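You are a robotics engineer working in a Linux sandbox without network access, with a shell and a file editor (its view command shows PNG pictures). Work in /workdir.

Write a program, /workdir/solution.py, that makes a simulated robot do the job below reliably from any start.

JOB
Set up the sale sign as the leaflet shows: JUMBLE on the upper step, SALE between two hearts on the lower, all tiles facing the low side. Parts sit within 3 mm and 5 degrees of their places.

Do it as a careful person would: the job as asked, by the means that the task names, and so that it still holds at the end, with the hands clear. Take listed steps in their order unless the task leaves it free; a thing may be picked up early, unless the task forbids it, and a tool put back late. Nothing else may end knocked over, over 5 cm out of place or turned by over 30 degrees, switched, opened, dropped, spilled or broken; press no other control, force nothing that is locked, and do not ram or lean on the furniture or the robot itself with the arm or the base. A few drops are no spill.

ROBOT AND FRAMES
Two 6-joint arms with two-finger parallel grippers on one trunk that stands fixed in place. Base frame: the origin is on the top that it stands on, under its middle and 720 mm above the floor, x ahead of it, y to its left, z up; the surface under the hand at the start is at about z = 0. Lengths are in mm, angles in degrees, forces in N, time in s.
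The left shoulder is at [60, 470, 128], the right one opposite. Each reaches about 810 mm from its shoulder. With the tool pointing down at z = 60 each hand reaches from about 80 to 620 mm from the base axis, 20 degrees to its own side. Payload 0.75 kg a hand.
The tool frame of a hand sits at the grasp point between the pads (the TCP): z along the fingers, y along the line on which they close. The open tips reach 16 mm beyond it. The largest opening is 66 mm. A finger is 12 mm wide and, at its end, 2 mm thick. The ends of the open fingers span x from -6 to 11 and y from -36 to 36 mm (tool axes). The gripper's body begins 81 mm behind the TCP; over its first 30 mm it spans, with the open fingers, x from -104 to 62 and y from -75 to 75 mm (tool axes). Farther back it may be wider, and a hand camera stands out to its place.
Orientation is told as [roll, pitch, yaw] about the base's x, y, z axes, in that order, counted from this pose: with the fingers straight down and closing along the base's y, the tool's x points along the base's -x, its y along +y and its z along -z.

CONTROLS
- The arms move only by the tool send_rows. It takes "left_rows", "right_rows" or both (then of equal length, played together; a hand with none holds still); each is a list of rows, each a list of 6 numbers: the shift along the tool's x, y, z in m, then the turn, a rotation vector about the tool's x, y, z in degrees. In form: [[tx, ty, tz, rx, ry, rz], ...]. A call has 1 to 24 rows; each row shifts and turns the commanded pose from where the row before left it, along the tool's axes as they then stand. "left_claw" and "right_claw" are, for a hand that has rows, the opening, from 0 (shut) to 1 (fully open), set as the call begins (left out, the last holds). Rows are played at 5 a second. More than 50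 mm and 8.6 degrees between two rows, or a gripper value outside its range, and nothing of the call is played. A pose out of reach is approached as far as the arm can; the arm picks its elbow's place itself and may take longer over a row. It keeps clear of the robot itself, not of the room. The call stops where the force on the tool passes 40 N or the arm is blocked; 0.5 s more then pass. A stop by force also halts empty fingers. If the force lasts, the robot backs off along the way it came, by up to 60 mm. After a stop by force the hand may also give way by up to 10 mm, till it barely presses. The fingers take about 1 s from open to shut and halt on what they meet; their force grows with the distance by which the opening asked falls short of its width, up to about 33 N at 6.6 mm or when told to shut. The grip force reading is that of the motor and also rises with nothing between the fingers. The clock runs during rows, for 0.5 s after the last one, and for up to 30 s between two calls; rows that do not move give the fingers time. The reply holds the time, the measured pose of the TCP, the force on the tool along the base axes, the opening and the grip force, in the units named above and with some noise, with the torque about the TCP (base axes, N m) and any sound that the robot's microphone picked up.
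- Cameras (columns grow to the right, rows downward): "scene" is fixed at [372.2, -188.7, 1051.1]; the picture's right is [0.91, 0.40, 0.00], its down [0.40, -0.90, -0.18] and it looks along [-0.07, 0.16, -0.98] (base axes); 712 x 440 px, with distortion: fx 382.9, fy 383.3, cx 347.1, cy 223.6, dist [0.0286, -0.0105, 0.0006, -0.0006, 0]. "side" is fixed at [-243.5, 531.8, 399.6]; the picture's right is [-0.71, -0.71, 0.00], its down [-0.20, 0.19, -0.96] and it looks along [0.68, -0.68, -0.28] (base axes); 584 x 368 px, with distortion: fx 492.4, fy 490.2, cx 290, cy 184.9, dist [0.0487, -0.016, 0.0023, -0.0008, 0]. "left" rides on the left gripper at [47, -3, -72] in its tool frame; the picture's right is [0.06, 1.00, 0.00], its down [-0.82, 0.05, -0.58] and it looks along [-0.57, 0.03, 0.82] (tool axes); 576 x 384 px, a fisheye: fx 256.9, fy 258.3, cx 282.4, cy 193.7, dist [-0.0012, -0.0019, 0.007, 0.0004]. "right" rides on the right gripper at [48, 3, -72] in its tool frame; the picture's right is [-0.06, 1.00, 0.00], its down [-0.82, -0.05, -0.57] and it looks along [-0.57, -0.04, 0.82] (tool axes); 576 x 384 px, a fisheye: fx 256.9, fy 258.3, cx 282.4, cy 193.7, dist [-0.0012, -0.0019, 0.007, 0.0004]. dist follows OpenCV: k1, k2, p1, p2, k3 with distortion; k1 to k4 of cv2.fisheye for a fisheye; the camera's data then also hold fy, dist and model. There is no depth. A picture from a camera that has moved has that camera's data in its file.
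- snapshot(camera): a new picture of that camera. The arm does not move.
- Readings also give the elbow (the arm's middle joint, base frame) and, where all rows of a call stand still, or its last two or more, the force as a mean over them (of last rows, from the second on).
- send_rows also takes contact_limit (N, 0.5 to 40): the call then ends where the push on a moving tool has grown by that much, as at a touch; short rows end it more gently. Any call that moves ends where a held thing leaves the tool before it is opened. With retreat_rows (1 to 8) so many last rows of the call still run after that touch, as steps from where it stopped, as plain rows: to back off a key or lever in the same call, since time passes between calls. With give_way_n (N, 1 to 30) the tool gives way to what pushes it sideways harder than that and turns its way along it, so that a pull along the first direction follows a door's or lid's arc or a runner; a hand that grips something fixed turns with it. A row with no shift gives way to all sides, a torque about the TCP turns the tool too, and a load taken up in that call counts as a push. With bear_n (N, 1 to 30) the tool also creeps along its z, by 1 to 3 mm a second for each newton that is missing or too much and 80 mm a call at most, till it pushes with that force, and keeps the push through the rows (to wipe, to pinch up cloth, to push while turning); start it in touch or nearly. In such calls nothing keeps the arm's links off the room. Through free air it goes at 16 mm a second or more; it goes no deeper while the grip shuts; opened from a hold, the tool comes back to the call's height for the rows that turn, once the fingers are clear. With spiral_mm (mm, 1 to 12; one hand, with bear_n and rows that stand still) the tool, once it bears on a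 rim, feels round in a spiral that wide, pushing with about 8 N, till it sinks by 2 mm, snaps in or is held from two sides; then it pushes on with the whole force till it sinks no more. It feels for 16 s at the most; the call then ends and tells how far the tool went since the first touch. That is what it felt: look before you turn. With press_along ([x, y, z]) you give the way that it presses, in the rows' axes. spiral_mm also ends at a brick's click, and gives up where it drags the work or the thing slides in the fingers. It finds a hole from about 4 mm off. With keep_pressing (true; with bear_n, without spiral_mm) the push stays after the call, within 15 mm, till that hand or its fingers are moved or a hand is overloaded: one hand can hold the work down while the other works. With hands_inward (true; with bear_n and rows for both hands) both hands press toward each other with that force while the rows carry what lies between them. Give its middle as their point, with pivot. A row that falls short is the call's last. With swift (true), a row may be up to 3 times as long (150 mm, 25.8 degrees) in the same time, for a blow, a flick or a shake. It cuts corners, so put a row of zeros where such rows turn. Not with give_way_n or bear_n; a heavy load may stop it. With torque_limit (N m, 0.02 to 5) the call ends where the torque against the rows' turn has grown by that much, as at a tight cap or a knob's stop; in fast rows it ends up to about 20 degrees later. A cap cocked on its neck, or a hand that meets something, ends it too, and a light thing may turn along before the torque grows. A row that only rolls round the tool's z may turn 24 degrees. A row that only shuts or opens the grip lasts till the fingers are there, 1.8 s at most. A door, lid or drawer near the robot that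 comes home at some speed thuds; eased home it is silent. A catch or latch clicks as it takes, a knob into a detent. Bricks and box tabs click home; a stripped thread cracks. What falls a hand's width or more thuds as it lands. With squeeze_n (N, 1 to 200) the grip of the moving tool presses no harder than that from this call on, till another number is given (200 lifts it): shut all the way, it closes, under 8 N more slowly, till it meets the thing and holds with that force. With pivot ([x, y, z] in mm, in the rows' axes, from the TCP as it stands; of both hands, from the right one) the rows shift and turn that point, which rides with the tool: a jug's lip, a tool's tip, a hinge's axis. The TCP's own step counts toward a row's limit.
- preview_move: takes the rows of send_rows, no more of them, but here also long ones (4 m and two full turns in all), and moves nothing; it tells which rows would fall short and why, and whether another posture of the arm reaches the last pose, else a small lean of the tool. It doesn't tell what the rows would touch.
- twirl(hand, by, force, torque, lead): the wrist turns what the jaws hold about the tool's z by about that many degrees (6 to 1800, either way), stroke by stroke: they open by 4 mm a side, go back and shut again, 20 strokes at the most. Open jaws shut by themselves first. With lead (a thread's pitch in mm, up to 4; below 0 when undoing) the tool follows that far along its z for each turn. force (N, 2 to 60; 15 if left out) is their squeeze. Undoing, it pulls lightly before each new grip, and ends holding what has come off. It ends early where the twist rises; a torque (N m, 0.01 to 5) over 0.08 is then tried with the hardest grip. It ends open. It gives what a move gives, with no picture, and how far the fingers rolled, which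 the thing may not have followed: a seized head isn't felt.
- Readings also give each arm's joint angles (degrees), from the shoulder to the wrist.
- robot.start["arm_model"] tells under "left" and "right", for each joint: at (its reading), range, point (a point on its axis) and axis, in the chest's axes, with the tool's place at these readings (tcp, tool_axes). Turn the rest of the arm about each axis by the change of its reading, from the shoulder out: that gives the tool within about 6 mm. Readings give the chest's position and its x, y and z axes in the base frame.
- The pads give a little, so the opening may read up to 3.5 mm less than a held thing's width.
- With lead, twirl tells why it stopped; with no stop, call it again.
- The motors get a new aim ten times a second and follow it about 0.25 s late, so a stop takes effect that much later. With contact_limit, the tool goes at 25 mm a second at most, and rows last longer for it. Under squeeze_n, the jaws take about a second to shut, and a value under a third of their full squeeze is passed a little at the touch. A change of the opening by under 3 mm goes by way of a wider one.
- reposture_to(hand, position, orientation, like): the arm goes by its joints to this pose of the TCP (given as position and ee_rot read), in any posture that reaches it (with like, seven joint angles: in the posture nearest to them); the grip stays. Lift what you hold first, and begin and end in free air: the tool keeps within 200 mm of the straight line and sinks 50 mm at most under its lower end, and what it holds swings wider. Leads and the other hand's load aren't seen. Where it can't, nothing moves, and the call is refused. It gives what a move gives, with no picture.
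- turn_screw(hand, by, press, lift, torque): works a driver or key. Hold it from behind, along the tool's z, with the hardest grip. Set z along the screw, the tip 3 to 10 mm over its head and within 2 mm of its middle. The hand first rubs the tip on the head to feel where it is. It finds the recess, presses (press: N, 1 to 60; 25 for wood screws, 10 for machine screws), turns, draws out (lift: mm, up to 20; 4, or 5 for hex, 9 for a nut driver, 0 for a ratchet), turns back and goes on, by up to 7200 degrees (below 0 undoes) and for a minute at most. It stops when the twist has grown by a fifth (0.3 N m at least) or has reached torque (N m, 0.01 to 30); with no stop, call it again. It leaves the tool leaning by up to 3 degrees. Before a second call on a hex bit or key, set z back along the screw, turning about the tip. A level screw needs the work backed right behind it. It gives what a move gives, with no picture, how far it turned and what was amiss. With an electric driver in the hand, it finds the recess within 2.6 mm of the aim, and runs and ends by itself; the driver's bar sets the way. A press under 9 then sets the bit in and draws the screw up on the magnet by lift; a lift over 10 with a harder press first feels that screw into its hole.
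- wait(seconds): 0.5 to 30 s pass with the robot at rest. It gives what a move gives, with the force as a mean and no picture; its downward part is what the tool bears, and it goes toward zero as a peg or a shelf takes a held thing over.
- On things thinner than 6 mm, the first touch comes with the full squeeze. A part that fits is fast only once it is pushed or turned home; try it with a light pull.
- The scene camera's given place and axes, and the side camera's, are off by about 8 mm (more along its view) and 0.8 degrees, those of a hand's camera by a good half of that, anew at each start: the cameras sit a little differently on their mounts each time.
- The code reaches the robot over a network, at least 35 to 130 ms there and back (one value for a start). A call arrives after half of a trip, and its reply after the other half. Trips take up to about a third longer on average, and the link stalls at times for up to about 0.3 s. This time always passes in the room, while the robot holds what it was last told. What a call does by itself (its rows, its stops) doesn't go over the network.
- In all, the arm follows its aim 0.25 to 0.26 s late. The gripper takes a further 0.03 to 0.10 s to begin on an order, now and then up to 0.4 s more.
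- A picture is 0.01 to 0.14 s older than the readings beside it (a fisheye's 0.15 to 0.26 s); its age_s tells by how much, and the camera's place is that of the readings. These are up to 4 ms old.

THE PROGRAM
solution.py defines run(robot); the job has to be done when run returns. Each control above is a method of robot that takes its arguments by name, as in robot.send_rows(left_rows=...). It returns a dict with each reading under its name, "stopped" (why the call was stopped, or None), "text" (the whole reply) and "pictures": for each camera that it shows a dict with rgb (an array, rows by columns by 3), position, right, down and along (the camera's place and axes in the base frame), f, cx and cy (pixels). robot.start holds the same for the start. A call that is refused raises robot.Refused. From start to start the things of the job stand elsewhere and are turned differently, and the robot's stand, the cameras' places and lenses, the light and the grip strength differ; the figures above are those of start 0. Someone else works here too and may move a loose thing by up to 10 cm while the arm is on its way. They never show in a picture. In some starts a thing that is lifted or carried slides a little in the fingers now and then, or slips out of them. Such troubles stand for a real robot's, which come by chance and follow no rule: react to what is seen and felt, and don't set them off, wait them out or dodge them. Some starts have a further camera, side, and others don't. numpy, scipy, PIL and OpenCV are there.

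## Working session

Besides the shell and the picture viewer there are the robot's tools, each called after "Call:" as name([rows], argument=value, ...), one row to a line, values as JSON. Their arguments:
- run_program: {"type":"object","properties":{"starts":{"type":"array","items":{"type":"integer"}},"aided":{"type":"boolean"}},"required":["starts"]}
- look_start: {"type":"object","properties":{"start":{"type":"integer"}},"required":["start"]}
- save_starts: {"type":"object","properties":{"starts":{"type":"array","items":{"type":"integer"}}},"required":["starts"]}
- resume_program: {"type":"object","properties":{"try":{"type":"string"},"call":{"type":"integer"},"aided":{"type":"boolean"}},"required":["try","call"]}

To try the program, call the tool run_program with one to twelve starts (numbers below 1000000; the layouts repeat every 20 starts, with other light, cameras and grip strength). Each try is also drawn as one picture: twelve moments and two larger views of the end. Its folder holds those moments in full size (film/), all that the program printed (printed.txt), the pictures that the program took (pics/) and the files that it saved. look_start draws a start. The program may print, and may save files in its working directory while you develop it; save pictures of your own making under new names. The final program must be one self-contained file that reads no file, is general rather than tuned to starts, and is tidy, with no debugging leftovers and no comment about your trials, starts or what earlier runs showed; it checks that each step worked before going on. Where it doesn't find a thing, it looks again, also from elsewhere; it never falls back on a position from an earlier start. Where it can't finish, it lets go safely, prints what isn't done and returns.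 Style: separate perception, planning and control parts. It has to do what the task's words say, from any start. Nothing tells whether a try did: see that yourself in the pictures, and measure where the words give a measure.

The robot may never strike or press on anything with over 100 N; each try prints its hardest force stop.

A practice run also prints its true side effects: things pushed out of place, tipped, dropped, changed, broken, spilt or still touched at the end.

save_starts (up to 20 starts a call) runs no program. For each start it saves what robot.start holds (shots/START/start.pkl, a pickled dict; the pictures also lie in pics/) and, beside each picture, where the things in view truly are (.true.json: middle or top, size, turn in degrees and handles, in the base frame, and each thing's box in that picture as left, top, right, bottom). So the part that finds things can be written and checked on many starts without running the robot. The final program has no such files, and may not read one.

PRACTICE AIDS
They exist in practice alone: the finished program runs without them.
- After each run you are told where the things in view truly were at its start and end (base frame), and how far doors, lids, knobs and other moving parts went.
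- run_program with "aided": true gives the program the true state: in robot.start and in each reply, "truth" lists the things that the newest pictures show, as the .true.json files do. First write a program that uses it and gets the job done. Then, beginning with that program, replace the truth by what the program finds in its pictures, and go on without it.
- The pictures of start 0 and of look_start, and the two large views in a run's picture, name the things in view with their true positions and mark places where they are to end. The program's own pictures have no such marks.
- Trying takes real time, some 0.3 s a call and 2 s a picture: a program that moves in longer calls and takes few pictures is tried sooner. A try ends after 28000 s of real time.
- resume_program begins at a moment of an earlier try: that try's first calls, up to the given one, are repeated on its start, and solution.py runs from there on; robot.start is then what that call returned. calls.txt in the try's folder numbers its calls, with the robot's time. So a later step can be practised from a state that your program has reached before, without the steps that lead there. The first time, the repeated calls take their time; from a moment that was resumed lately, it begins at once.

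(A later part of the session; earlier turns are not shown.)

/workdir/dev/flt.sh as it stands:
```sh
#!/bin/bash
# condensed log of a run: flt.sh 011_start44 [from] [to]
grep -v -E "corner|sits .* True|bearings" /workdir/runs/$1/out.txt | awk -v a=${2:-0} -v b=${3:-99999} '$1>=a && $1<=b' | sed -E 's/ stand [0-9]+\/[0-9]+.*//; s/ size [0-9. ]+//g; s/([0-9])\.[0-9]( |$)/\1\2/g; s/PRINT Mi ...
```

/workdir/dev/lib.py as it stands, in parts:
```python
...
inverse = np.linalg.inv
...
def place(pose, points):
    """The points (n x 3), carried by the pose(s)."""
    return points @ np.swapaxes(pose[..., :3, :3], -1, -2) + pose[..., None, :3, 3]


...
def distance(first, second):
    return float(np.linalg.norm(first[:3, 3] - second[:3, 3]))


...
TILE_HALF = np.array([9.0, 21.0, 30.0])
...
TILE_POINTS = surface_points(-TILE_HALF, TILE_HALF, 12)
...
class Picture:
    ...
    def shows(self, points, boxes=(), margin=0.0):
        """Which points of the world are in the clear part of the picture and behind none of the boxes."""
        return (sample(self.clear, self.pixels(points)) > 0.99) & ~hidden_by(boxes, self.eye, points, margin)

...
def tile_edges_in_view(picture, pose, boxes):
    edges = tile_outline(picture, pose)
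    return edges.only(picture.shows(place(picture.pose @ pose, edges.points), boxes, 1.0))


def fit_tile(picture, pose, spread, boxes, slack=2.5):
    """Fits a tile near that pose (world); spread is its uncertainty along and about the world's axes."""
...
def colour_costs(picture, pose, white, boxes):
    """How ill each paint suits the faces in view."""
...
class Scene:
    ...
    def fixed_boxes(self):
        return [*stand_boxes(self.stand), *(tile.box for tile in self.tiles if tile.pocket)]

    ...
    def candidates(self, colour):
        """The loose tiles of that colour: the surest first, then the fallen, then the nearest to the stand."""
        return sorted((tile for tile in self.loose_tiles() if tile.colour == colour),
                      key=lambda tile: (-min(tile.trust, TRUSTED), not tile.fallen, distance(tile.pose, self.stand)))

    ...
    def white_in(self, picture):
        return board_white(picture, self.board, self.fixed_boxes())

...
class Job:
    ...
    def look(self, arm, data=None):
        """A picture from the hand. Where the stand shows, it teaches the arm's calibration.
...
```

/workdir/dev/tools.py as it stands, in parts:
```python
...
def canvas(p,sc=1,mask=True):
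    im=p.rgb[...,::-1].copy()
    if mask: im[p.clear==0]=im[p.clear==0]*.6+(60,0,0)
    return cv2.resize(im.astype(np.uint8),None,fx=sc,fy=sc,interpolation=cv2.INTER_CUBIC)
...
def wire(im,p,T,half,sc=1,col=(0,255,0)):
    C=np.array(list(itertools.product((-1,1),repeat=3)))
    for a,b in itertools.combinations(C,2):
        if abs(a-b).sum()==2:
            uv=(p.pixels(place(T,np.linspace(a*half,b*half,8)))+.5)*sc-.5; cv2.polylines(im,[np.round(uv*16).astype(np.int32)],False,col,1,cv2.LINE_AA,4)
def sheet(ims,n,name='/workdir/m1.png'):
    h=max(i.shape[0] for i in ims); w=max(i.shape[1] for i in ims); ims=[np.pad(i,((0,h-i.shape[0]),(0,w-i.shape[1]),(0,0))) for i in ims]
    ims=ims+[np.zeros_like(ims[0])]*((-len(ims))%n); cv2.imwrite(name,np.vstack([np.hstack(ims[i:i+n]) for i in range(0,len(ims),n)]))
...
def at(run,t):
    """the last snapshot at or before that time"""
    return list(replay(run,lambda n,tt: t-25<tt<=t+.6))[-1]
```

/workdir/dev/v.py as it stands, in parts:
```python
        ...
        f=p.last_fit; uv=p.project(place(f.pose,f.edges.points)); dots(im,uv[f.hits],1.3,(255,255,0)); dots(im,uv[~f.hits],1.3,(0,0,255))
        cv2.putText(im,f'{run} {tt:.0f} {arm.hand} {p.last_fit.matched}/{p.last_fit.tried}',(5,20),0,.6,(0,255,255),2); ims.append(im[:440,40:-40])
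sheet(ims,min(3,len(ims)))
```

View /workdir/m1.png

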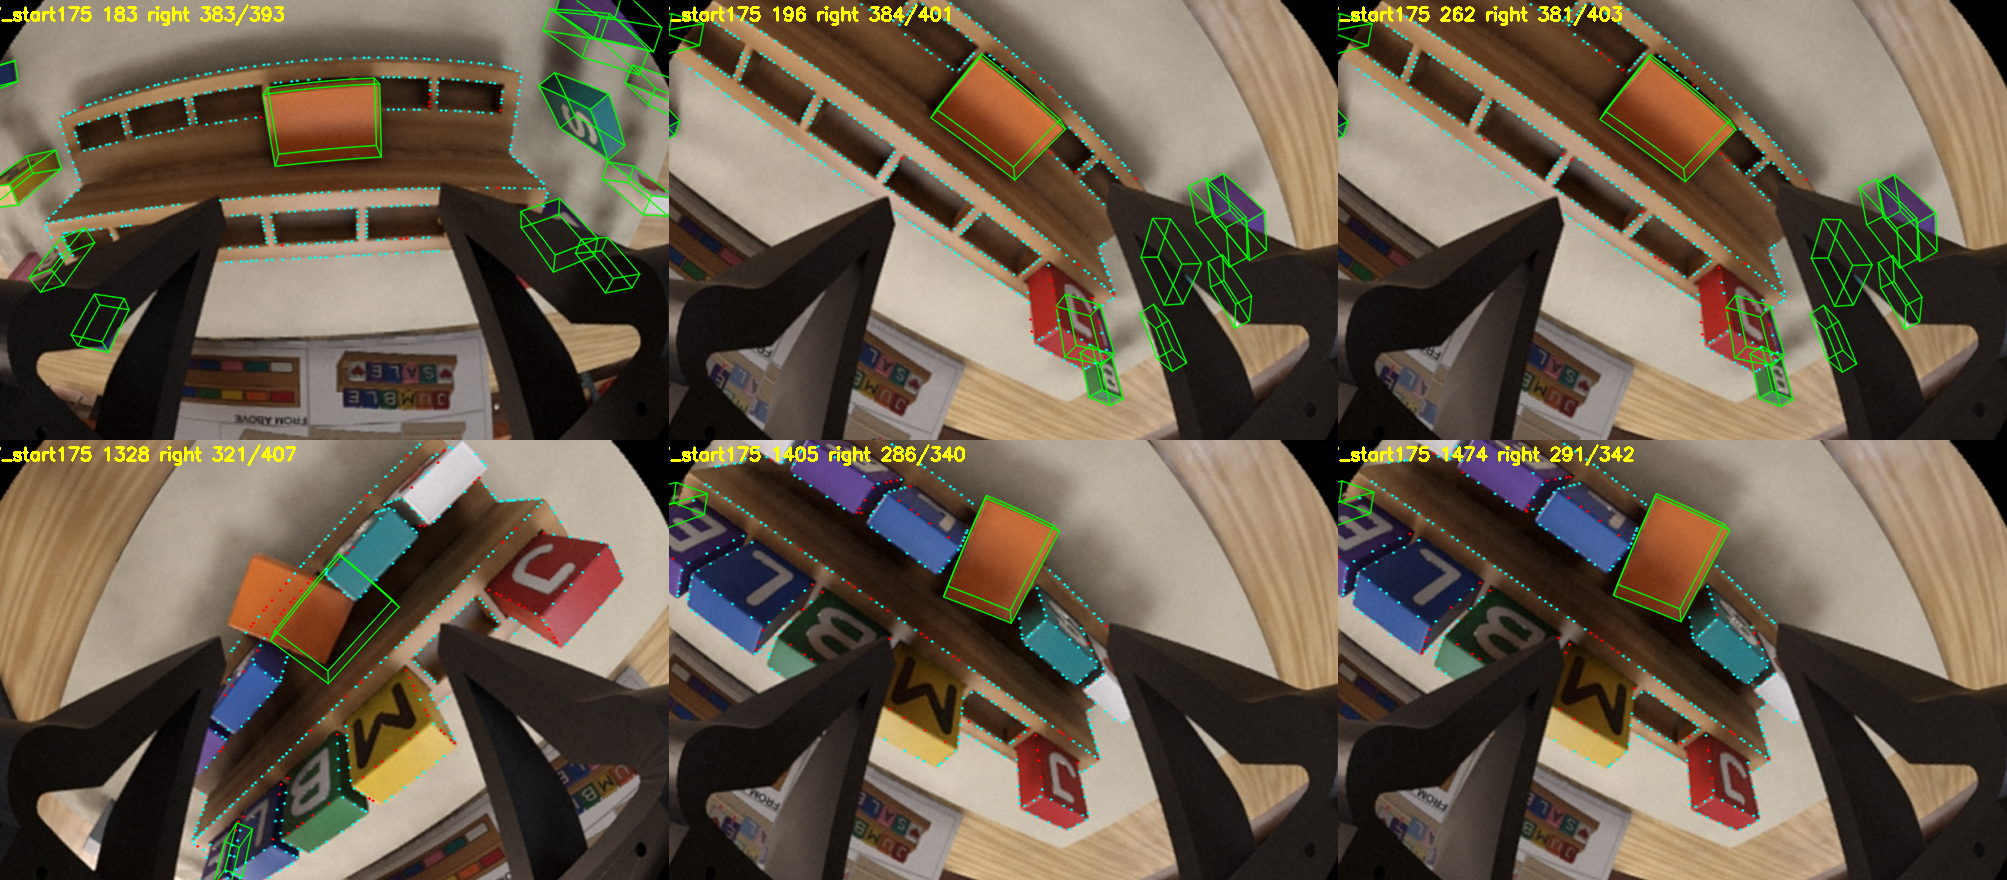

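```bash
cd /workdir/dev && cat tools.py && sed -n 1,400p ../src/37_tiles.py
```

```text
import sys,pickle,json,time; sys.path.insert(0,'/workdir/dev')
from lib import *
np.set_printoptions(linewidth=200,suppress=True,precision=2)
def truth(s):
    th={}
    for c in['scene','left','right','side']:
        for t in json.load(open(f'/workdir/shots/{s%20}/pics/000_{c}.true.json'))['things']: th[(t['name'],tuple(t['centre']))]=t
    return list(th.values())
def true_stand(T): c=[t for t in T if 'stand' in t['name']][0]; return frame((*c['centre'][:2],0),turn(2,c['yaw']+90))
def true_tiles(T): return [(t['name'].split()[0].replace('heart','white'),frame(t['centre'],turn(2,t['yaw']+90))) for t in T if 'tile' in t['name']]
def start(s): return pickle.load(open(f'/workdir/shots/{s}/start.pkl','rb'))
def canvas(p,sc=1,mask=True):
    im=p.rgb[...,::-1].copy()
    if mask: im[p.clear==0]=im[p.clear==0]*.6+(60,0,0)
    return cv2.resize(im.astype(np.uint8),None,fx=sc,fy=sc,interpolation=cv2.INTER_CUBIC)
def dots(im,uv,sc=1,col=(0,255,0)):
    for u in uv: cv2.circle(im,tuple(np.round(((u+.5)*sc-.5)*16).astype(int)),12,col,-1,cv2.LINE_AA,4)
def wire(im,p,T,half,sc=1,col=(0,255,0)):
    C=np.array(list(itertools.product((-1,1),repeat=3)))
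    for a,b in itertools.combinations(C,2):
        if abs(a-b).sum()==2:
            uv=(p.pixels(place(T,np.linspace(a*half,b*half,8)))+.5)*sc-.5; cv2.polylines(im,[np.round(uv*16).astype(np.int32)],False,col,1,cv2.LINE_AA,4)
def sheet(ims,n,name='/workdir/m1.png'):
    h=max(i.shape[0] for i in ims); w=max(i.shape[1] for i in ims); ims=[np.pad(i,((0,h-i.shape[0]),(0,w-i.shape[1]),(0,0))) for i in ims]
    ims=ims+[np.zeros_like(ims[0])]*((-len(ims))%n); cv2.imwrite(name,np.vstack([np.hstack(ims[i:i+n]) for i in range(0,len(ims),n)]))
def loadset(name='set1'):
    for s,h,i,p in pickle.load(open(f'/workdir/dev/{name}.pkl','rb')):
        q=Picture.__new__(Picture); q.__dict__.update(p.__dict__); q.rgb=p.rgb.astype(np.float32); q.clear=p.clear.astype(np.float32); yield s,h,i,q
import lib as _lib
_fs=Scene.fit_stand
def _fit_stand(s,p,*a,**k): p.last_fit=_fs(s,p,*a,**k); return p.last_fit
Scene.fit_stand=_fit_stand
class FakeRobot:
    def __init__(s,start): s.start=start
_L={}
def load(run):
    if run not in _L: _L.clear(); _L[run]=pickle.load(open(f'/workdir/runs/{run}/log.pkl','rb'))
    return _L[run]
def replay(run,only=None):
    """yields (index, time, job, arm, picture data, truth) for every snapshot of a logged run"""
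    L=load(run); n=0; t=0; state=None
    for i,(name,kw,r) in enumerate(L):
        if r and 't' in r: t=r['t']
        if name=='mark:state': state=kw['state']
        if name=='snapshot':
            n+=1; hand=kw['camera']
            if hand not in('left','right') or (only and not only(n,t)): continue
            j=Job(FakeRobot(L[0][2])); sc,arms=pickle.loads(state); j.scene=sc; sc.__dict__.setdefault("homes",[]); j.surveyed=len(sc.tiles)>0
            for h,(c,q,o,g,ti) in arms.items():
                a=j.arms[h]; a.calibration,a.joints,a.opening,a.grip=c,q,o,g; a.tile=None if ti is None else sc.tiles[ti]
            j.planner=Planner(sc,{h:a.calibration for h,a in j.arms.items()})
            tr=r.get('truth') or next((e[2]['truth'] for e in L[i:] if e[2] and e[2].get('truth')),None)
            yield n,t,j,j.arms[hand],r['pictures'][hand],tr
def at(run,t):
    """the last snapshot at or before that time"""
    return list(replay(run,lambda n,tt: t-25<tt<=t+.6))[-1]
# ======================================================================================
# Perception: the tiles
# ======================================================================================

# How a tile can rest: on its foot, on its narrow side, on its back.
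ALL_RESTS = UPRIGHT, ON_SIDE, FLAT = np.eye(3), turn(0, 90), turn(1, 90)
LYING = (ON_SIDE, ON_SIDE.T, FLAT, FLAT.T)
ON_HEAD = turn(0, 180)

# Colours as a share of the board's: the range on faces that look up, then on those that look sideways.
PAINTS = {
    "red": (((0.95, 0.33, 0.36), (1.05, 0.75, 0.85)), ((0.55, 0.14, 0.13), (0.55, 0.27, 0.27))),
    "orange": (((1.1, 0.6, 0.3), (1.15, 0.85, 0.7)), ((0.8, 0.41, 0.17), (0.8, 0.46, 0.25))),
    "yellow": (((1.12, 0.97, 0.35), (1.15, 1.05, 0.72)), ((0.75, 0.58, 0.18), (0.75, 0.63, 0.3))),
    "green": (((0.35, 0.75, 0.55), (0.7, 0.9, 0.85)), ((0.16, 0.35, 0.19), (0.26, 0.38, 0.28))),
    "blue": (((0.25, 0.48, 0.96), (0.7, 0.8, 1.1)), ((0.16, 0.3, 0.63), (0.36, 0.42, 0.6))),
    "purple": (((0.57, 0.43, 1.03), (0.85, 0.8, 1.12)), ((0.36, 0.24, 0.55), (0.42, 0.33, 0.5))),
    "teal": (((0.2, 0.8, 0.93), (0.6, 0.87, 1.0)), ((0.13, 0.42, 0.44), (0.29, 0.42, 0.4))),
    "pink": (((1.16, 0.78, 1.0), (1.16, 0.92, 1.1)), ((0.66, 0.36, 0.4), (0.66, 0.42, 0.5))),
    "white": (((1.05, 1.05, 1.05), (1.35, 1.42, 1.6)), ((0.6, 0.58, 0.57), (0.95, 0.97, 1.03))),
    "grey": (((0.65, 0.7, 0.81), (0.8, 0.85, 0.97)), ((0.42, 0.42, 0.45), (0.56, 0.59, 0.66))),
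    "brown": (((0.55, 0.38, 0.3), (0.85, 0.8, 0.88)), ((0.33, 0.21, 0.15), (0.4, 0.3, 0.26))),
    "board": (((0.65, 0.62, 0.58), (1.08, 1.08, 1.08)), ((0.55, 0.52, 0.47), (1.05, 1.05, 1.05))),
    "wood": (((0.75, 0.55, 0.35), (1.1, 0.92, 0.7)), ((0.4, 0.27, 0.15), (0.85, 0.68, 0.45))),
}
BACKGROUNDS = ("board", "wood")


@dataclass
class Sighting:
    """A tile as one picture shows it; its pose may be off by half a turn about any of its axes."""
    pose: np.ndarray
    quality: float
    precision: float
    colour_costs: dict
    face: float     # > 0: the face is on the pose's -x side; < 0: on its +x side
    top: float      # > 0: the glyph's head points along the pose's z

    @property
    def colour(self):
        return min(self.colour_costs, key=self.colour_costs.get)


def rest_height(rotation):
    return float(np.abs(rotation[2, :3]) @ TILE_HALF)


def laid_level(pose):
    """The pose that a tile takes on the board when it is let go near this one."""
    axis = np.abs(pose[2, :3]).argmax()
    upward = pose[:3, axis] * np.sign(pose[2, axis])
    return frame((*pose[:2, 3], BOARD_TOP + TILE_HALF[axis]), righting(upward) @ pose[:3, :3])


def is_askew(pose):
    """Whether a tile at that pose does anything but rest level on the board."""
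    return not is_near(pose, laid_level(pose), 4, 7)


def resting(pose):
    """The way in which a tile at that pose rests."""
    return (FLAT, ON_SIDE, UPRIGHT)[np.abs(pose[2, :3]).argmax()]


def tile_edges():
    """The edges of a tile, and for each point the outward normals of the two faces that meet there."""
    lines, faces = [], []
    for axis, one, other in itertools.product(range(3), (-1, 1), (-1, 1)):
        normals = np.eye(3)[[(axis + 1) % 3, (axis + 2) % 3]] * [[one], [other]]
        middle, run = normals.sum(0) * TILE_HALF, np.eye(3)[axis] * TILE_HALF
        count = int(4 + TILE_HALF[axis] / 3)
        lines.append((middle - run, middle + run, -normals.sum(0), False, count))
        faces += [normals] * count
    return Edges.along(lines), np.array(faces)


TILE_EDGES, TILE_EDGE_FACES = tile_edges()
ROUNDING = 1.1      # radius of a tile's edges


def rounded_edges(pose):
    """Where the edges of a tile at that pose (camera axes) seem to be, and how squarely their faces show."""
    sight = inverse(pose)[:3, 3] - TILE_EDGES.points
    facing = (TILE_EDGE_FACES * unit(sight)[:, None]).sum(-1)
    outward = -TILE_EDGES.inward
    grazed = unit(np.cross(sight, TILE_EDGES.tangents))
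    grazed *= np.sign((grazed * outward).sum(1, keepdims=True))
    bulge = np.where(facing.min(1, keepdims=True) > 0, unit(outward), grazed)
    return replace(TILE_EDGES, points=TILE_EDGES.points + ROUNDING * (bulge - outward)), facing


def tile_outline(picture, pose):
    """The outline of a tile at that pose (camera axes), and the creases between faces that both show well."""
    edges, facing = rounded_edges(pose)
    pixels_per_mm = picture.focal[0] / np.linalg.norm(pose[:3, 3])
    breadth = facing * 2 * (np.abs(TILE_EDGE_FACES[:, ::-1]) @ TILE_HALF) * pixels_per_mm
    return edges.only((facing.prod(1) < 0) | (breadth.min(1) > 3))


def tile_edges_in_view(picture, pose, boxes):
    edges = tile_outline(picture, pose)
    return edges.only(picture.shows(place(picture.pose @ pose, edges.points), boxes, 1.0))


def fit_tile(picture, pose, spread, boxes, slack=2.5):
    """Fits a tile near that pose (world); spread is its uncertainty along and about the world's axes."""
    back = inverse(picture.pose)
    reach = float(np.clip(slack * picture.focal[0] / distance(pose, picture.pose), 2.5, 14))
    prior = np.diag(np.square(spread)) if np.ndim(spread) == 1 else spread
    fit = fit_edges(picture, back @ pose, lambda guess: tile_edges_in_view(picture, guess, boxes),
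                    back @ frame(pose[:3, 3]), prior, (reach, max(reach / 2, 2.5), 2, 2))
    return replace(fit, pose=picture.pose @ fit.pose)


def face_points(axis, side, along_one, along_other):
    """A grid on a tile's face; the two ranges are shares of the half sizes along the following axes."""
    grid = np.stack(np.meshgrid(side, np.linspace(*along_one), np.linspace(*along_other)), -1).reshape(-1, 3)
    return np.roll(grid, axis, axis=1) * TILE_HALF


def tint(rgb):
    red, green, blue = np.moveaxis(np.asarray(rgb) + 0.04, -1, 0)
    most = np.maximum(red, np.maximum(green, blue))
    return np.stack([(red - green) / most, ((red + green) / 2 - blue) / most, 0.3 * np.log(most)], -1)


def paint_cost(tints, name, looks_up):
    """How ill the tint(s) suit a paint."""
    start, end = tint(PAINTS[name][0 if looks_up else 1])
    along = np.clip((tints - start) @ (end - start) / ((end - start) @ (end - start)), 0, 1)
    gap = (tints - start - along[..., None] * (end - start)) * [1, 1, 1 if looks_up else 0.5]
    return np.log1p((gap * gap).sum(-1) / 0.06 ** 2)


def colour_costs(picture, pose, white, boxes):
    """How ill each paint suits the faces in view."""
    eye = place(inverse(pose), picture.eye[None])[0]
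    costs, total = dict.fromkeys(PAINTS, 0.0), 1e-6
    for axis in range(3):
        facing = (abs(eye[axis]) - TILE_HALF[axis]) / np.linalg.norm(eye)
        points = face_points(axis, np.sign(eye[axis]), (-0.7, 0.7, 6), (-0.7, 0.7, 8))
        if axis == 0:
            points = np.vstack([face_points(0, np.sign(eye[0]), (-0.82, 0.82, 2), (-0.7, 0.7, 8)),
                                face_points(0, np.sign(eye[0]), (-0.7, 0.7, 10), (-0.65, 0.65, 2))])
        points = place(pose, points)
        points = points[picture.shows(points, boxes, 1.0)]
        if facing < 0.12 or len(points) < 12:
            continue
        seen = tint(np.median(sample(picture.rgb, picture.pixels(points)), 0) / white)
        for name in PAINTS:
            costs[name] += min(facing, 0.5) * paint_cost(seen, name, abs(pose[2, axis]) > 0.7)
        total += min(facing, 0.5)
    return {name: cost / total for name, cost in costs.items()} if total > 0.1 else None


def read_glyph(picture, pose, boxes):
    """Evidence for which broad side is the face and, if the face is in view, for which end is the top."""
    eye = place(inverse(pose), picture.eye[None])[0]
    side, reach = np.sign(eye[0]), np.linalg.norm(eye)
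    breadth = (abs(eye[0]) - TILE_HALF[0]) / reach * picture.focal[0] / reach * 50
    if breadth < 9:
        return 0.0, 0.0

    def ink(low, high):
        points = place(pose, face_points(0, side, (-0.62, 0.62, 14), (low, high, 10)))
        seen = picture.shows(points, boxes, 1.5)
        if seen.mean() < 0.7:
            return np.nan
        rgb = sample(picture.rgb, picture.pixels(points[seen]))
        plane = np.c_[points[seen] - points.mean(0), np.ones(seen.sum())]
        unevenness = rgb - plane @ np.linalg.lstsq(plane, rgb, rcond=1e-6)[0]
        return np.sqrt((unevenness ** 2).sum(1).mean() + 0.1) / (np.linalg.norm(rgb.mean(0)) + 25)

    middle = ink(-0.35, 0.35)
    if np.isnan(middle):
        return 0.0, 0.0
    head, foot = np.nan_to_num([ink(0.42, 0.8), ink(-0.8, -0.42)], nan=0.35 * middle)    # the foot is blank
    weight = min(breadth / 20, 2.0)
    written = float(np.clip(np.log(middle / 0.075) / 0.6, -1, 1))
    top = float(np.clip(np.log(head / foot), -1, 1)) if written > 0.5 else 0.0
    return -side * written * weight, top * weight


def board_white(picture, board, boxes):
    """The board's colour in this picture."""
    grid = np.stack(np.meshgrid(np.linspace(-1, 1, 30), np.linspace(-1, 1, 60), 1), -1).reshape(-1, 3)
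    points = place(board, grid * [*(BOARD_HALF - 10), BOARD_TOP])
    points = points[picture.shows(points, boxes, 4) & (np.linalg.norm(points - picture.eye, axis=1) < 450)]
    return np.median(sample(picture.rgb, picture.pixels(points)), 0) if len(points) > 30 else np.full(3, 190.0)


def tile_proposals(picture, centre, radius, rest, allowed, scale=1.5):
    """Poses at which the outline of a resting tile's upper face shows, the clearest first."""
    half = np.abs(rest) @ TILE_HALF
    size = int((radius + 40) / scale)
    steps = np.arange(-size, size + 1) * scale
    cells = np.stack(np.meshgrid(steps + centre[0], steps + centre[1], BOARD_TOP + 2 * half[2]), -1)[:, :, 0]
    pixels = picture.pixels(cells.reshape(-1, 3)).reshape(len(steps), len(steps), 2)
    view = blurred(sample(blurred(picture.rgb, 0.6), pixels), 0.7)
    clear = cv2.erode(sample(picture.clear, pixels), np.ones((3, 3)))
    across, along = int(round(half[0] / scale)), int(round(half[1] / scale))
    best, best_yaw = np.zeros(clear.shape, np.float32), np.zeros(clear.shape)
    for yaw in np.arange(0, 180, 7.5):
        warp = cv2.getRotationMatrix2D((size, size), yaw, 1)
        turned, usable = (cv2.warpAffine(image, warp, clear.shape) for image in (view, clear))
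        response = 0
        for axis, offset, kernel in ((1, across, (1, 2 * along - 3)), (0, along, (2 * across - 3, 1))):
            rise = cv2.blur(cv2.Sobel(turned, -1, axis, 1 - axis, ksize=1) * usable[..., None], kernel)
            rise = cv2.sqrt(cv2.transform(rise * rise, np.ones((1, 3), np.float32)))
            rise = rise / (rise + 14)
            response = response + (np.roll(rise, offset, axis) + np.roll(rise, -offset, axis)) / 4
        response = cv2.warpAffine(response, warp, clear.shape, flags=cv2.WARP_INVERSE_MAP | cv2.INTER_LINEAR)
        best_yaw[response > best] = yaw
        best = np.maximum(best, response)
    peaks = (best >= cv2.dilate(best, np.ones((7, 7)))) & (best > 0.25) & (clear > 0.5)
    peaks &= np.linalg.norm(cells[..., :2] - centre[:2], axis=-1) < radius
    order = np.argsort(-best[peaks])
    middles, yaws = cells[peaks][order], best_yaw[peaks][order]
    return [frame(middle - [0, 0, half[2]], turn(2, yaw) @ rest)
            for middle, yaw, good in zip(middles, yaws, allowed(middles)) if good]


def sight_tile(picture, pose, white, boxes, colour=None):
    """Fits a tile near the pose and reads its colour and glyph; None if there is no tile.

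    A tile whose colour is known may look duller than a new one has to, as in the hand's shadow.
    """
    fit = fit_tile(picture, pose, (3, 3, 2, 3, 3, 3) if is_askew(pose) else (8, 8, 2, 0.4, 0.4, 12), boxes)
    whole = len(tile_edges_in_view(picture, inverse(picture.pose) @ fit.pose, ()).points)
    if fit.tried < 30 or fit.tried < 0.6 * whole or fit.share < 0.55:
        return None
    costs = colour_costs(picture, fit.pose, white, boxes)
    if costs is None:
        return None
    paints = {name: cost for name, cost in costs.items() if name not in BACKGROUNDS}
    misfit, background = min(paints.values()), min(costs[name] for name in BACKGROUNDS)
    if colour:
        if paints[colour] > min(misfit, background) + (1.5 if fit.share > 0.7 else 0.6):
            return None
    elif misfit > 2.8 or misfit > background + (-0.8 if misfit > 1.8 else 0.6 if fit.share > 0.8 else 0.1):
        return None
    daylight = np.clip((distance(fit.pose, picture.pose) - 130) / 80, 0.1, 1)
    paints = {name: cost * daylight for name, cost in paints.items()}
    precision = 1 / np.trace(fit.covariance[:2, :2])
    quality = fit.share * min(1.0, fit.tried / 50)
    return Sighting(fit.pose, quality, precision, paints, *read_glyph(picture, fit.pose, boxes))


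def find_tiles(picture, centre, radius, board, fixed, rests):
    """The tiles that rest within the radius of a point; `fixed` are the boxes of the stand and its tiles."""
    white = board_white(picture, board, fixed)

    def allowed(points):
        on_board = (np.abs(place(inverse(board), points)[:, :2]) < BOARD_HALF + 5).all(1)
        free = np.all([box.clearance(points * [1, 1, 0] + [0, 0, 20]) > 6 for box in fixed], 0)
        return on_board & free & picture.shows(points, fixed)

    def behind(pose, others):
        return any(Box(other.pose, TILE_HALF).hides(picture.eye, raised(pose, rest_height(pose) - 3)[None, :3, 3], 1)[0]
                   or distance(pose, other.pose) < 17 for other in others)

    candidates = []
    for rest in rests:
        sure = []
        for pose in tile_proposals(picture, centre, radius, rest, allowed)[:int(12 + radius / 5)]:
            if not behind(pose, sure):
                sighting = sight_tile(picture, pose, white, [*fixed, *(Box(other.pose, TILE_HALF) for other in sure)])
                if sighting:
                    candidates.append(sighting)
                    if sighting.quality > 0.85:
                        sure.append(sighting)
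    found = []
    for sighting in sorted(candidates, key=lambda candidate: -candidate.quality):
        if not behind(sighting.pose, found):
            found.append(sighting)
    for sighting in found:
        others = [Box(other.pose, TILE_HALF) for other in found if other is not sighting]
        sighting.face, sighting.top = read_glyph(picture, sighting.pose, [*fixed, *others])
    return found
```

```bash
cd /workdir/dev && cat > t30.py <<'E'
# why does confirm fail?  run:T:colour
from tools import *
ims=[]
for a in sys.argv[1:]:
    run,T,col=a.split(':'); n,tt,j,arm,d,tr=at(run,float(T)); p=j.look(arm,d); sc=j.scene
    tile=min(sc.candidates(col),key=lambda t:distance(t.pose,p.pose)); im=canvas(p,1.3,True); wire(im,p,tile.pose,TILE_HALF,1.3)
    boxes=sc.fixed_boxes(); pts=place(tile.pose,TILE_POINTS); up=pts[pts[:,2]>pts[:,2].max()-3]
    print(a,tt,'shows upper',p.shows(up,boxes,2).mean(),len(up),'no boxes',p.shows(up,[],2).mean(),'dist',distance(tile.pose,p.pose))
    w=sc.white_in(p)
    fit=fit_tile(p,tile.pose,(3,3,2,3,3,3),boxes); whole=len(tile_edges_in_view(p,inverse(p.pose)@fit.pose,()).points)
    cc=colour_costs(p,fit.pose,w,boxes)
    print('  fit',fit.matched,fit.tried,whole,round(fit.share,2),'white',w,cc and {k:round(v,1) for k,v in sorted(cc.items(),key=lambda kv:kv[1])[:5]},cc and round(cc[col],1))
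    wire(im,p,fit.pose,TILE_HALF,1.3,(255,0,255)); cv2.putText(im,f'{run} {tt:.0f}',(5,20),0,.6,(0,255,255),2); ims.append(im[:440,40:-40])
sheet(ims,min(3,len(ims)))
E
python t30.py 017_start175:206:orange 017_start175:270:orange 017_start175:393:orange 017_start175:1413:orange 017_start175:1481:orange
```

```text
017_start175:206:orange 206.5 shows upper 0.7333333333333333 30 no boxes 0.9333333333333333 dist 137.2102985888866
  fit 36 42 72 0.86 white [178.08 168.13 153.44] {'orange': np.float64(1.6), 'wood': np.float64(2.3), 'brown': np.float64(2.6), 'red': np.float64(2.6), 'yellow': np.float64(3.6)} 1.6
017_start175:270:orange 270.5 shows upper 0.8666666666666667 30 no boxes 0.9666666666666667 dist 134.25553391761954
  fit 73 78 78 0.94 white [138.55 128.03 115.3 ] {'orange': np.float64(0.4), 'wood': np.float64(2.3), 'red': np.float64(2.4), 'brown': np.float64(2.7), 'yellow': np.float64(3.0)} 0.4
017_start175:393:orange 392.6 shows upper 0.7333333333333333 30 no boxes 0.9333333333333333 dist 138.35092173931812
  fit 28 30 58 0.93 white [154.94 140.84 121.99] {'orange': np.float64(1.0), 'wood': np.float64(2.7), 'red': np.float64(2.8), 'brown': np.float64(3.1), 'yellow': np.float64(3.6)} 1.0
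017_start175:1413:orange 1412.7 shows upper 0.8666666666666667 30 no boxes 0.9666666666666667 dist 139.09339560958685
  fit 60 60 76 1.0 white [192.49 182.06 165.99] {'orange': np.float64(1.7), 'wood': np.float64(2.4), 'brown': np.float64(2.6), 'red': np.float64(2.6), 'yellow': np.float64(3.6)} 1.7
017_start175:1481:orange 1481.4 shows upper 0.8333333333333334 30 no boxes 0.9333333333333333 dist 138.6576826928554
  fit 51 53 72 0.96 white [186.32 176.28 160.56] {'orange': np.float64(1.6), 'wood': np.float64(2.6), 'brown': np.float64(3.0), 'red': np.float64(3.0), 'yellow': np.float64(3.6)} 1.6
```

View /workdir/m1.png

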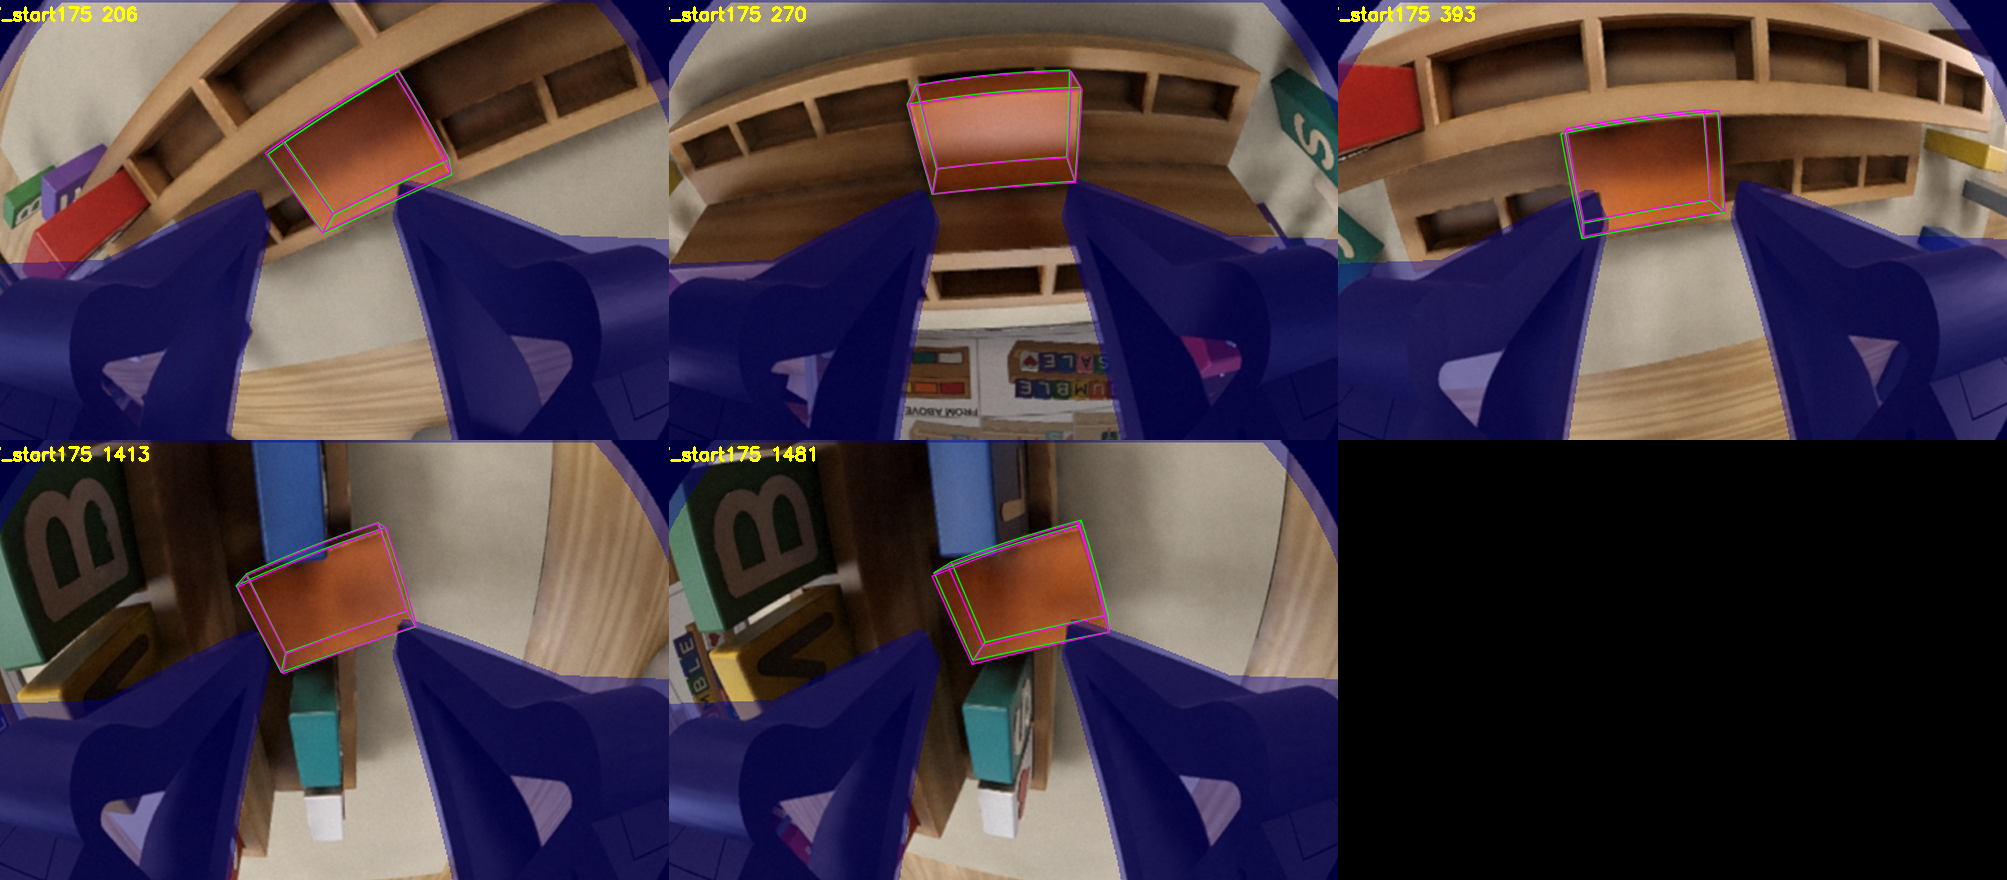

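```bash
cd /workdir && dev/flt.sh 017_start170 300 | head -190
```

```text
  314 take left green True w18/17 moved 0 -1 0 at 490 189 42 off -0 -1 0
  331 set_down 258 8 42
  346 take right green True w18/18 moved -0 0 0 at 260 8 41 off -0 -1 0
  371 study blue 2 4 trust 1 502 -357 43
  383 take right blue True w18/17 moved -0 0 0 at 501 -357 42 off -1 -0 -0
  408 study purple 0 2 trust 1 447 103 42
  411 study purple 2 4 trust 1 447 103 42
  421 take left purple True w18/17 moved -0 0 0 at 446 103 41 off -0 -0 0
  428 FAULT drop purple at 332 -71 147
  433 : (injected) it left the tool
  436 search purple [330.22 -72.07 173.96]
  456   add purple 347 -44 49 up -1 -0 0 q1.00 face 6 top 6
  456   stray purple 3 spot 349 -46 49 truth 270 108 42.0| 346 -42 49
  456   lacking []
  470 study purple 10 10 trust 1 347 -44 48
      x1
  497 study purple 12 12 trust 1 347 -43 48
  497 drag right purple 347 -43 48 by -70 70 z 25 -0 -96
  515 : the purple tile doesn't show where it was
  531   add teal 326 122 43 up 0 -0 1 q0.73 face 0 top 0
  531 study purple 2 4 trust 1 276 108 42
  548 take right purple True w18/17 moved -0 0 -0 at 276 109 41 off -0 -0 0
  579 take left white True w18/17 moved -0 -0 0 at 320 207 43 off -0 -0 -0
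  598 set_down 259 38 42
  615 take right white True w18/17 moved 0 -10 -0 at 252 33 41 off -1 -0 -0
  619 : the right arm was stopped: stopped in row 10 (right hand): the held thing left the tool; the commanded pose is now the measured one
  621 search white [312.97  14.89 167.04]
  658   stray white 4 spot 255 -57 9 truth 271 57 21.0| 394 213 42
  658   add white 275 57 23 up 1 0 -0 q0.98 face 2 top 0
  658   lacking []
  674 take left white True w42/41 moved -1 0 -0 at 275 57 21 off 1 0 -0
  690 set_down 280 67 21
  720 take right white True w42/41 moved -1 -1 0 at 282 66 19 off 1 -2 0
  740 set_down 259 38 42
  752 study white 6 2 trust 1 259 37 41
  764   add white 230 55 42 up 0 -0 1 q0.72 face 0 top 0
  764 : there is no room round the white tile
  788 take left white True w18/17 moved -0 -0 0 at 259 37 41 off -0 -0 0
  805 set_down 257 -21 42
  821 take right white True w18/17 moved 0 0 -0 at 259 -22 39 off -0 -2 -0
  849 study teal 7 6 trust 1 361 106 42
  849 FAULT teal believed at 431 141 not 361 106
  852 study teal 7 6 trust 0 431 141 42
      x1
  866 take right pink True w18/17 moved 0 0 1 at 459 -436 42 off 0 3 0
  912 : the tile has slid too far in the fingers
  928 set_down 254 -111 42
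  939 take right pink True w18/17 moved 0 5 1 at 255 -105 41 off -1 1 0
  966   sits A False 0.81 0 1 9 0 -0 -0 glyph 0 0
  974   sits A None None
  982 study blue 2 4 trust 0 241 -337 42
  994 take right blue True w18/17 moved -0 -0 -0 at 241 -337 43 off -1 1 -0
 1042 : the tile did not go in
 1060 set_down 253 -141 42
 1064   add blue 266 -133 42 up -0 0 1 q0.82 face 0 top 0
 1064 : the blue tile doesn't show where it was
      x1
 1081 study blue 2 2 trust 0 266 -133 42
 1092 take right blue True w18/17 moved -0 -0 0 at 266 -133 42 off 0 0 0
 1109 : the tile has slid too far in the fingers
 1124 set_down 253 -141 42
 1134 take right blue True w18/17 moved -0 -6 0 at 250 -145 42 off 0 1 0
 1164 : the tile has slid too far in the fingers
 1179 set_down 253 -141 42
 1185 : the blue tile doesn't show where it was
 1187 search blue [ 252.36 -141    42.  ]
 1210   add blue 255 -95 33 up -0 -1 0 q1.00 face 1 top 1
 1210   stray blue 4 spot 264 -80 9 truth 256 -97 33.0| 395 -181 106
 1210   add white 228 -47 20 up 1 0 0 q0.71 face 1 top 0
 1210   lacking []
 1232 take right blue True w18/17 moved -0 0 -0 at 255 -95 32 off -0 -1 -0
 1244 set_down 253 -141 33
 1256 take right blue True w18/17 moved 0 0 -0 at 254 -140 32 off -0 -2 -0
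 1274 set_down 253 -141 42
 1284 take right blue True w18/17 moved -0 -0 0 at 251 -140 42 off -0 -0 -0
 1336   sits L None None
      x3
 1351 PRINT L in pocket 4 of the lower step doesn't sit right
 1351 search blue [ 336.47 -134.92   55 ]
 1366   add blue 331 -228 61 up -0 1 -0 q1.00 face 2 top 0
 1366   stray blue 3 spot 341 -283 9 truth 337 -227 61.0| 395 -181 106
 1366   lacking []
 1385 take right blue True w18/17 moved -0 2 0 at 332 -227 61 off 1 1 0
 1401 set_down 250 -231 42
 1412 take right blue True w18/17 moved 0 -1 0 at 249 -232 41 off 0 0 0
 1452 : the tile has slid too far in the fingers
 1469 set_down 253 -141 42
 1480 take right blue True w18/17 moved 1 2 -4 at 253 -138 41 off 1 0 0
 1528   sits L None None
      x3
 1541 PRINT L in pocket 4 of the lower step doesn't sit right
 1541 search blue [ 336  -134.72   55 ]
 1556   add blue 340 -240 49 up -1 0 0 q1.00 face 3 top 3
 1556   stray blue 3 spot 362 -283 9 truth 347 -239 49.0| 395 -181 106
 1556   lacking []
 1566 study blue 7 7 trust 1 341 -239 45
      x1
 1585 study blue 9 9 trust 1 340 -241 47
 1585 drag right blue 340 -241 47 by -60 -35 z 25 -0 -96
 1596 : the blue tile doesn't show where it was
 1601 drag right blue 340 -241 47 by -60 -35 z 22 12 -96
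 1610 : the blue tile doesn't show where it was
 1612 search blue [ 340.87 -241.18   47.84]
 1637   add blue 340 -240 48 up -1 0 0 q1.00 face 8 top 8
 1637   stray blue 4 spot 338 -250 49 truth 347 -239 49.0| 395 -181 106
 1637   lacking []
 1649 study blue 12 12 trust 1 340 -240 48
 1649 drag right purple 347 -43 49 by -70 0 z 22 -12 -96
 1659 : the purple tile doesn't show where it was
 1664 search purple [347.01 -43.93  49.06]
 1677   add purple 351 -42 48 up -1 -0 0 q1.00 face 6 top 5
 1677   stray purple 3 spot 359 -52 49 truth 395 -229 106.0| 350 -40 49
 1677   add teal 361 106 42 up -0 -0 1 q0.97 face 0 top 1
 1677   lacking []
 1690 study purple 6 5 trust 0 351 -42 48
```

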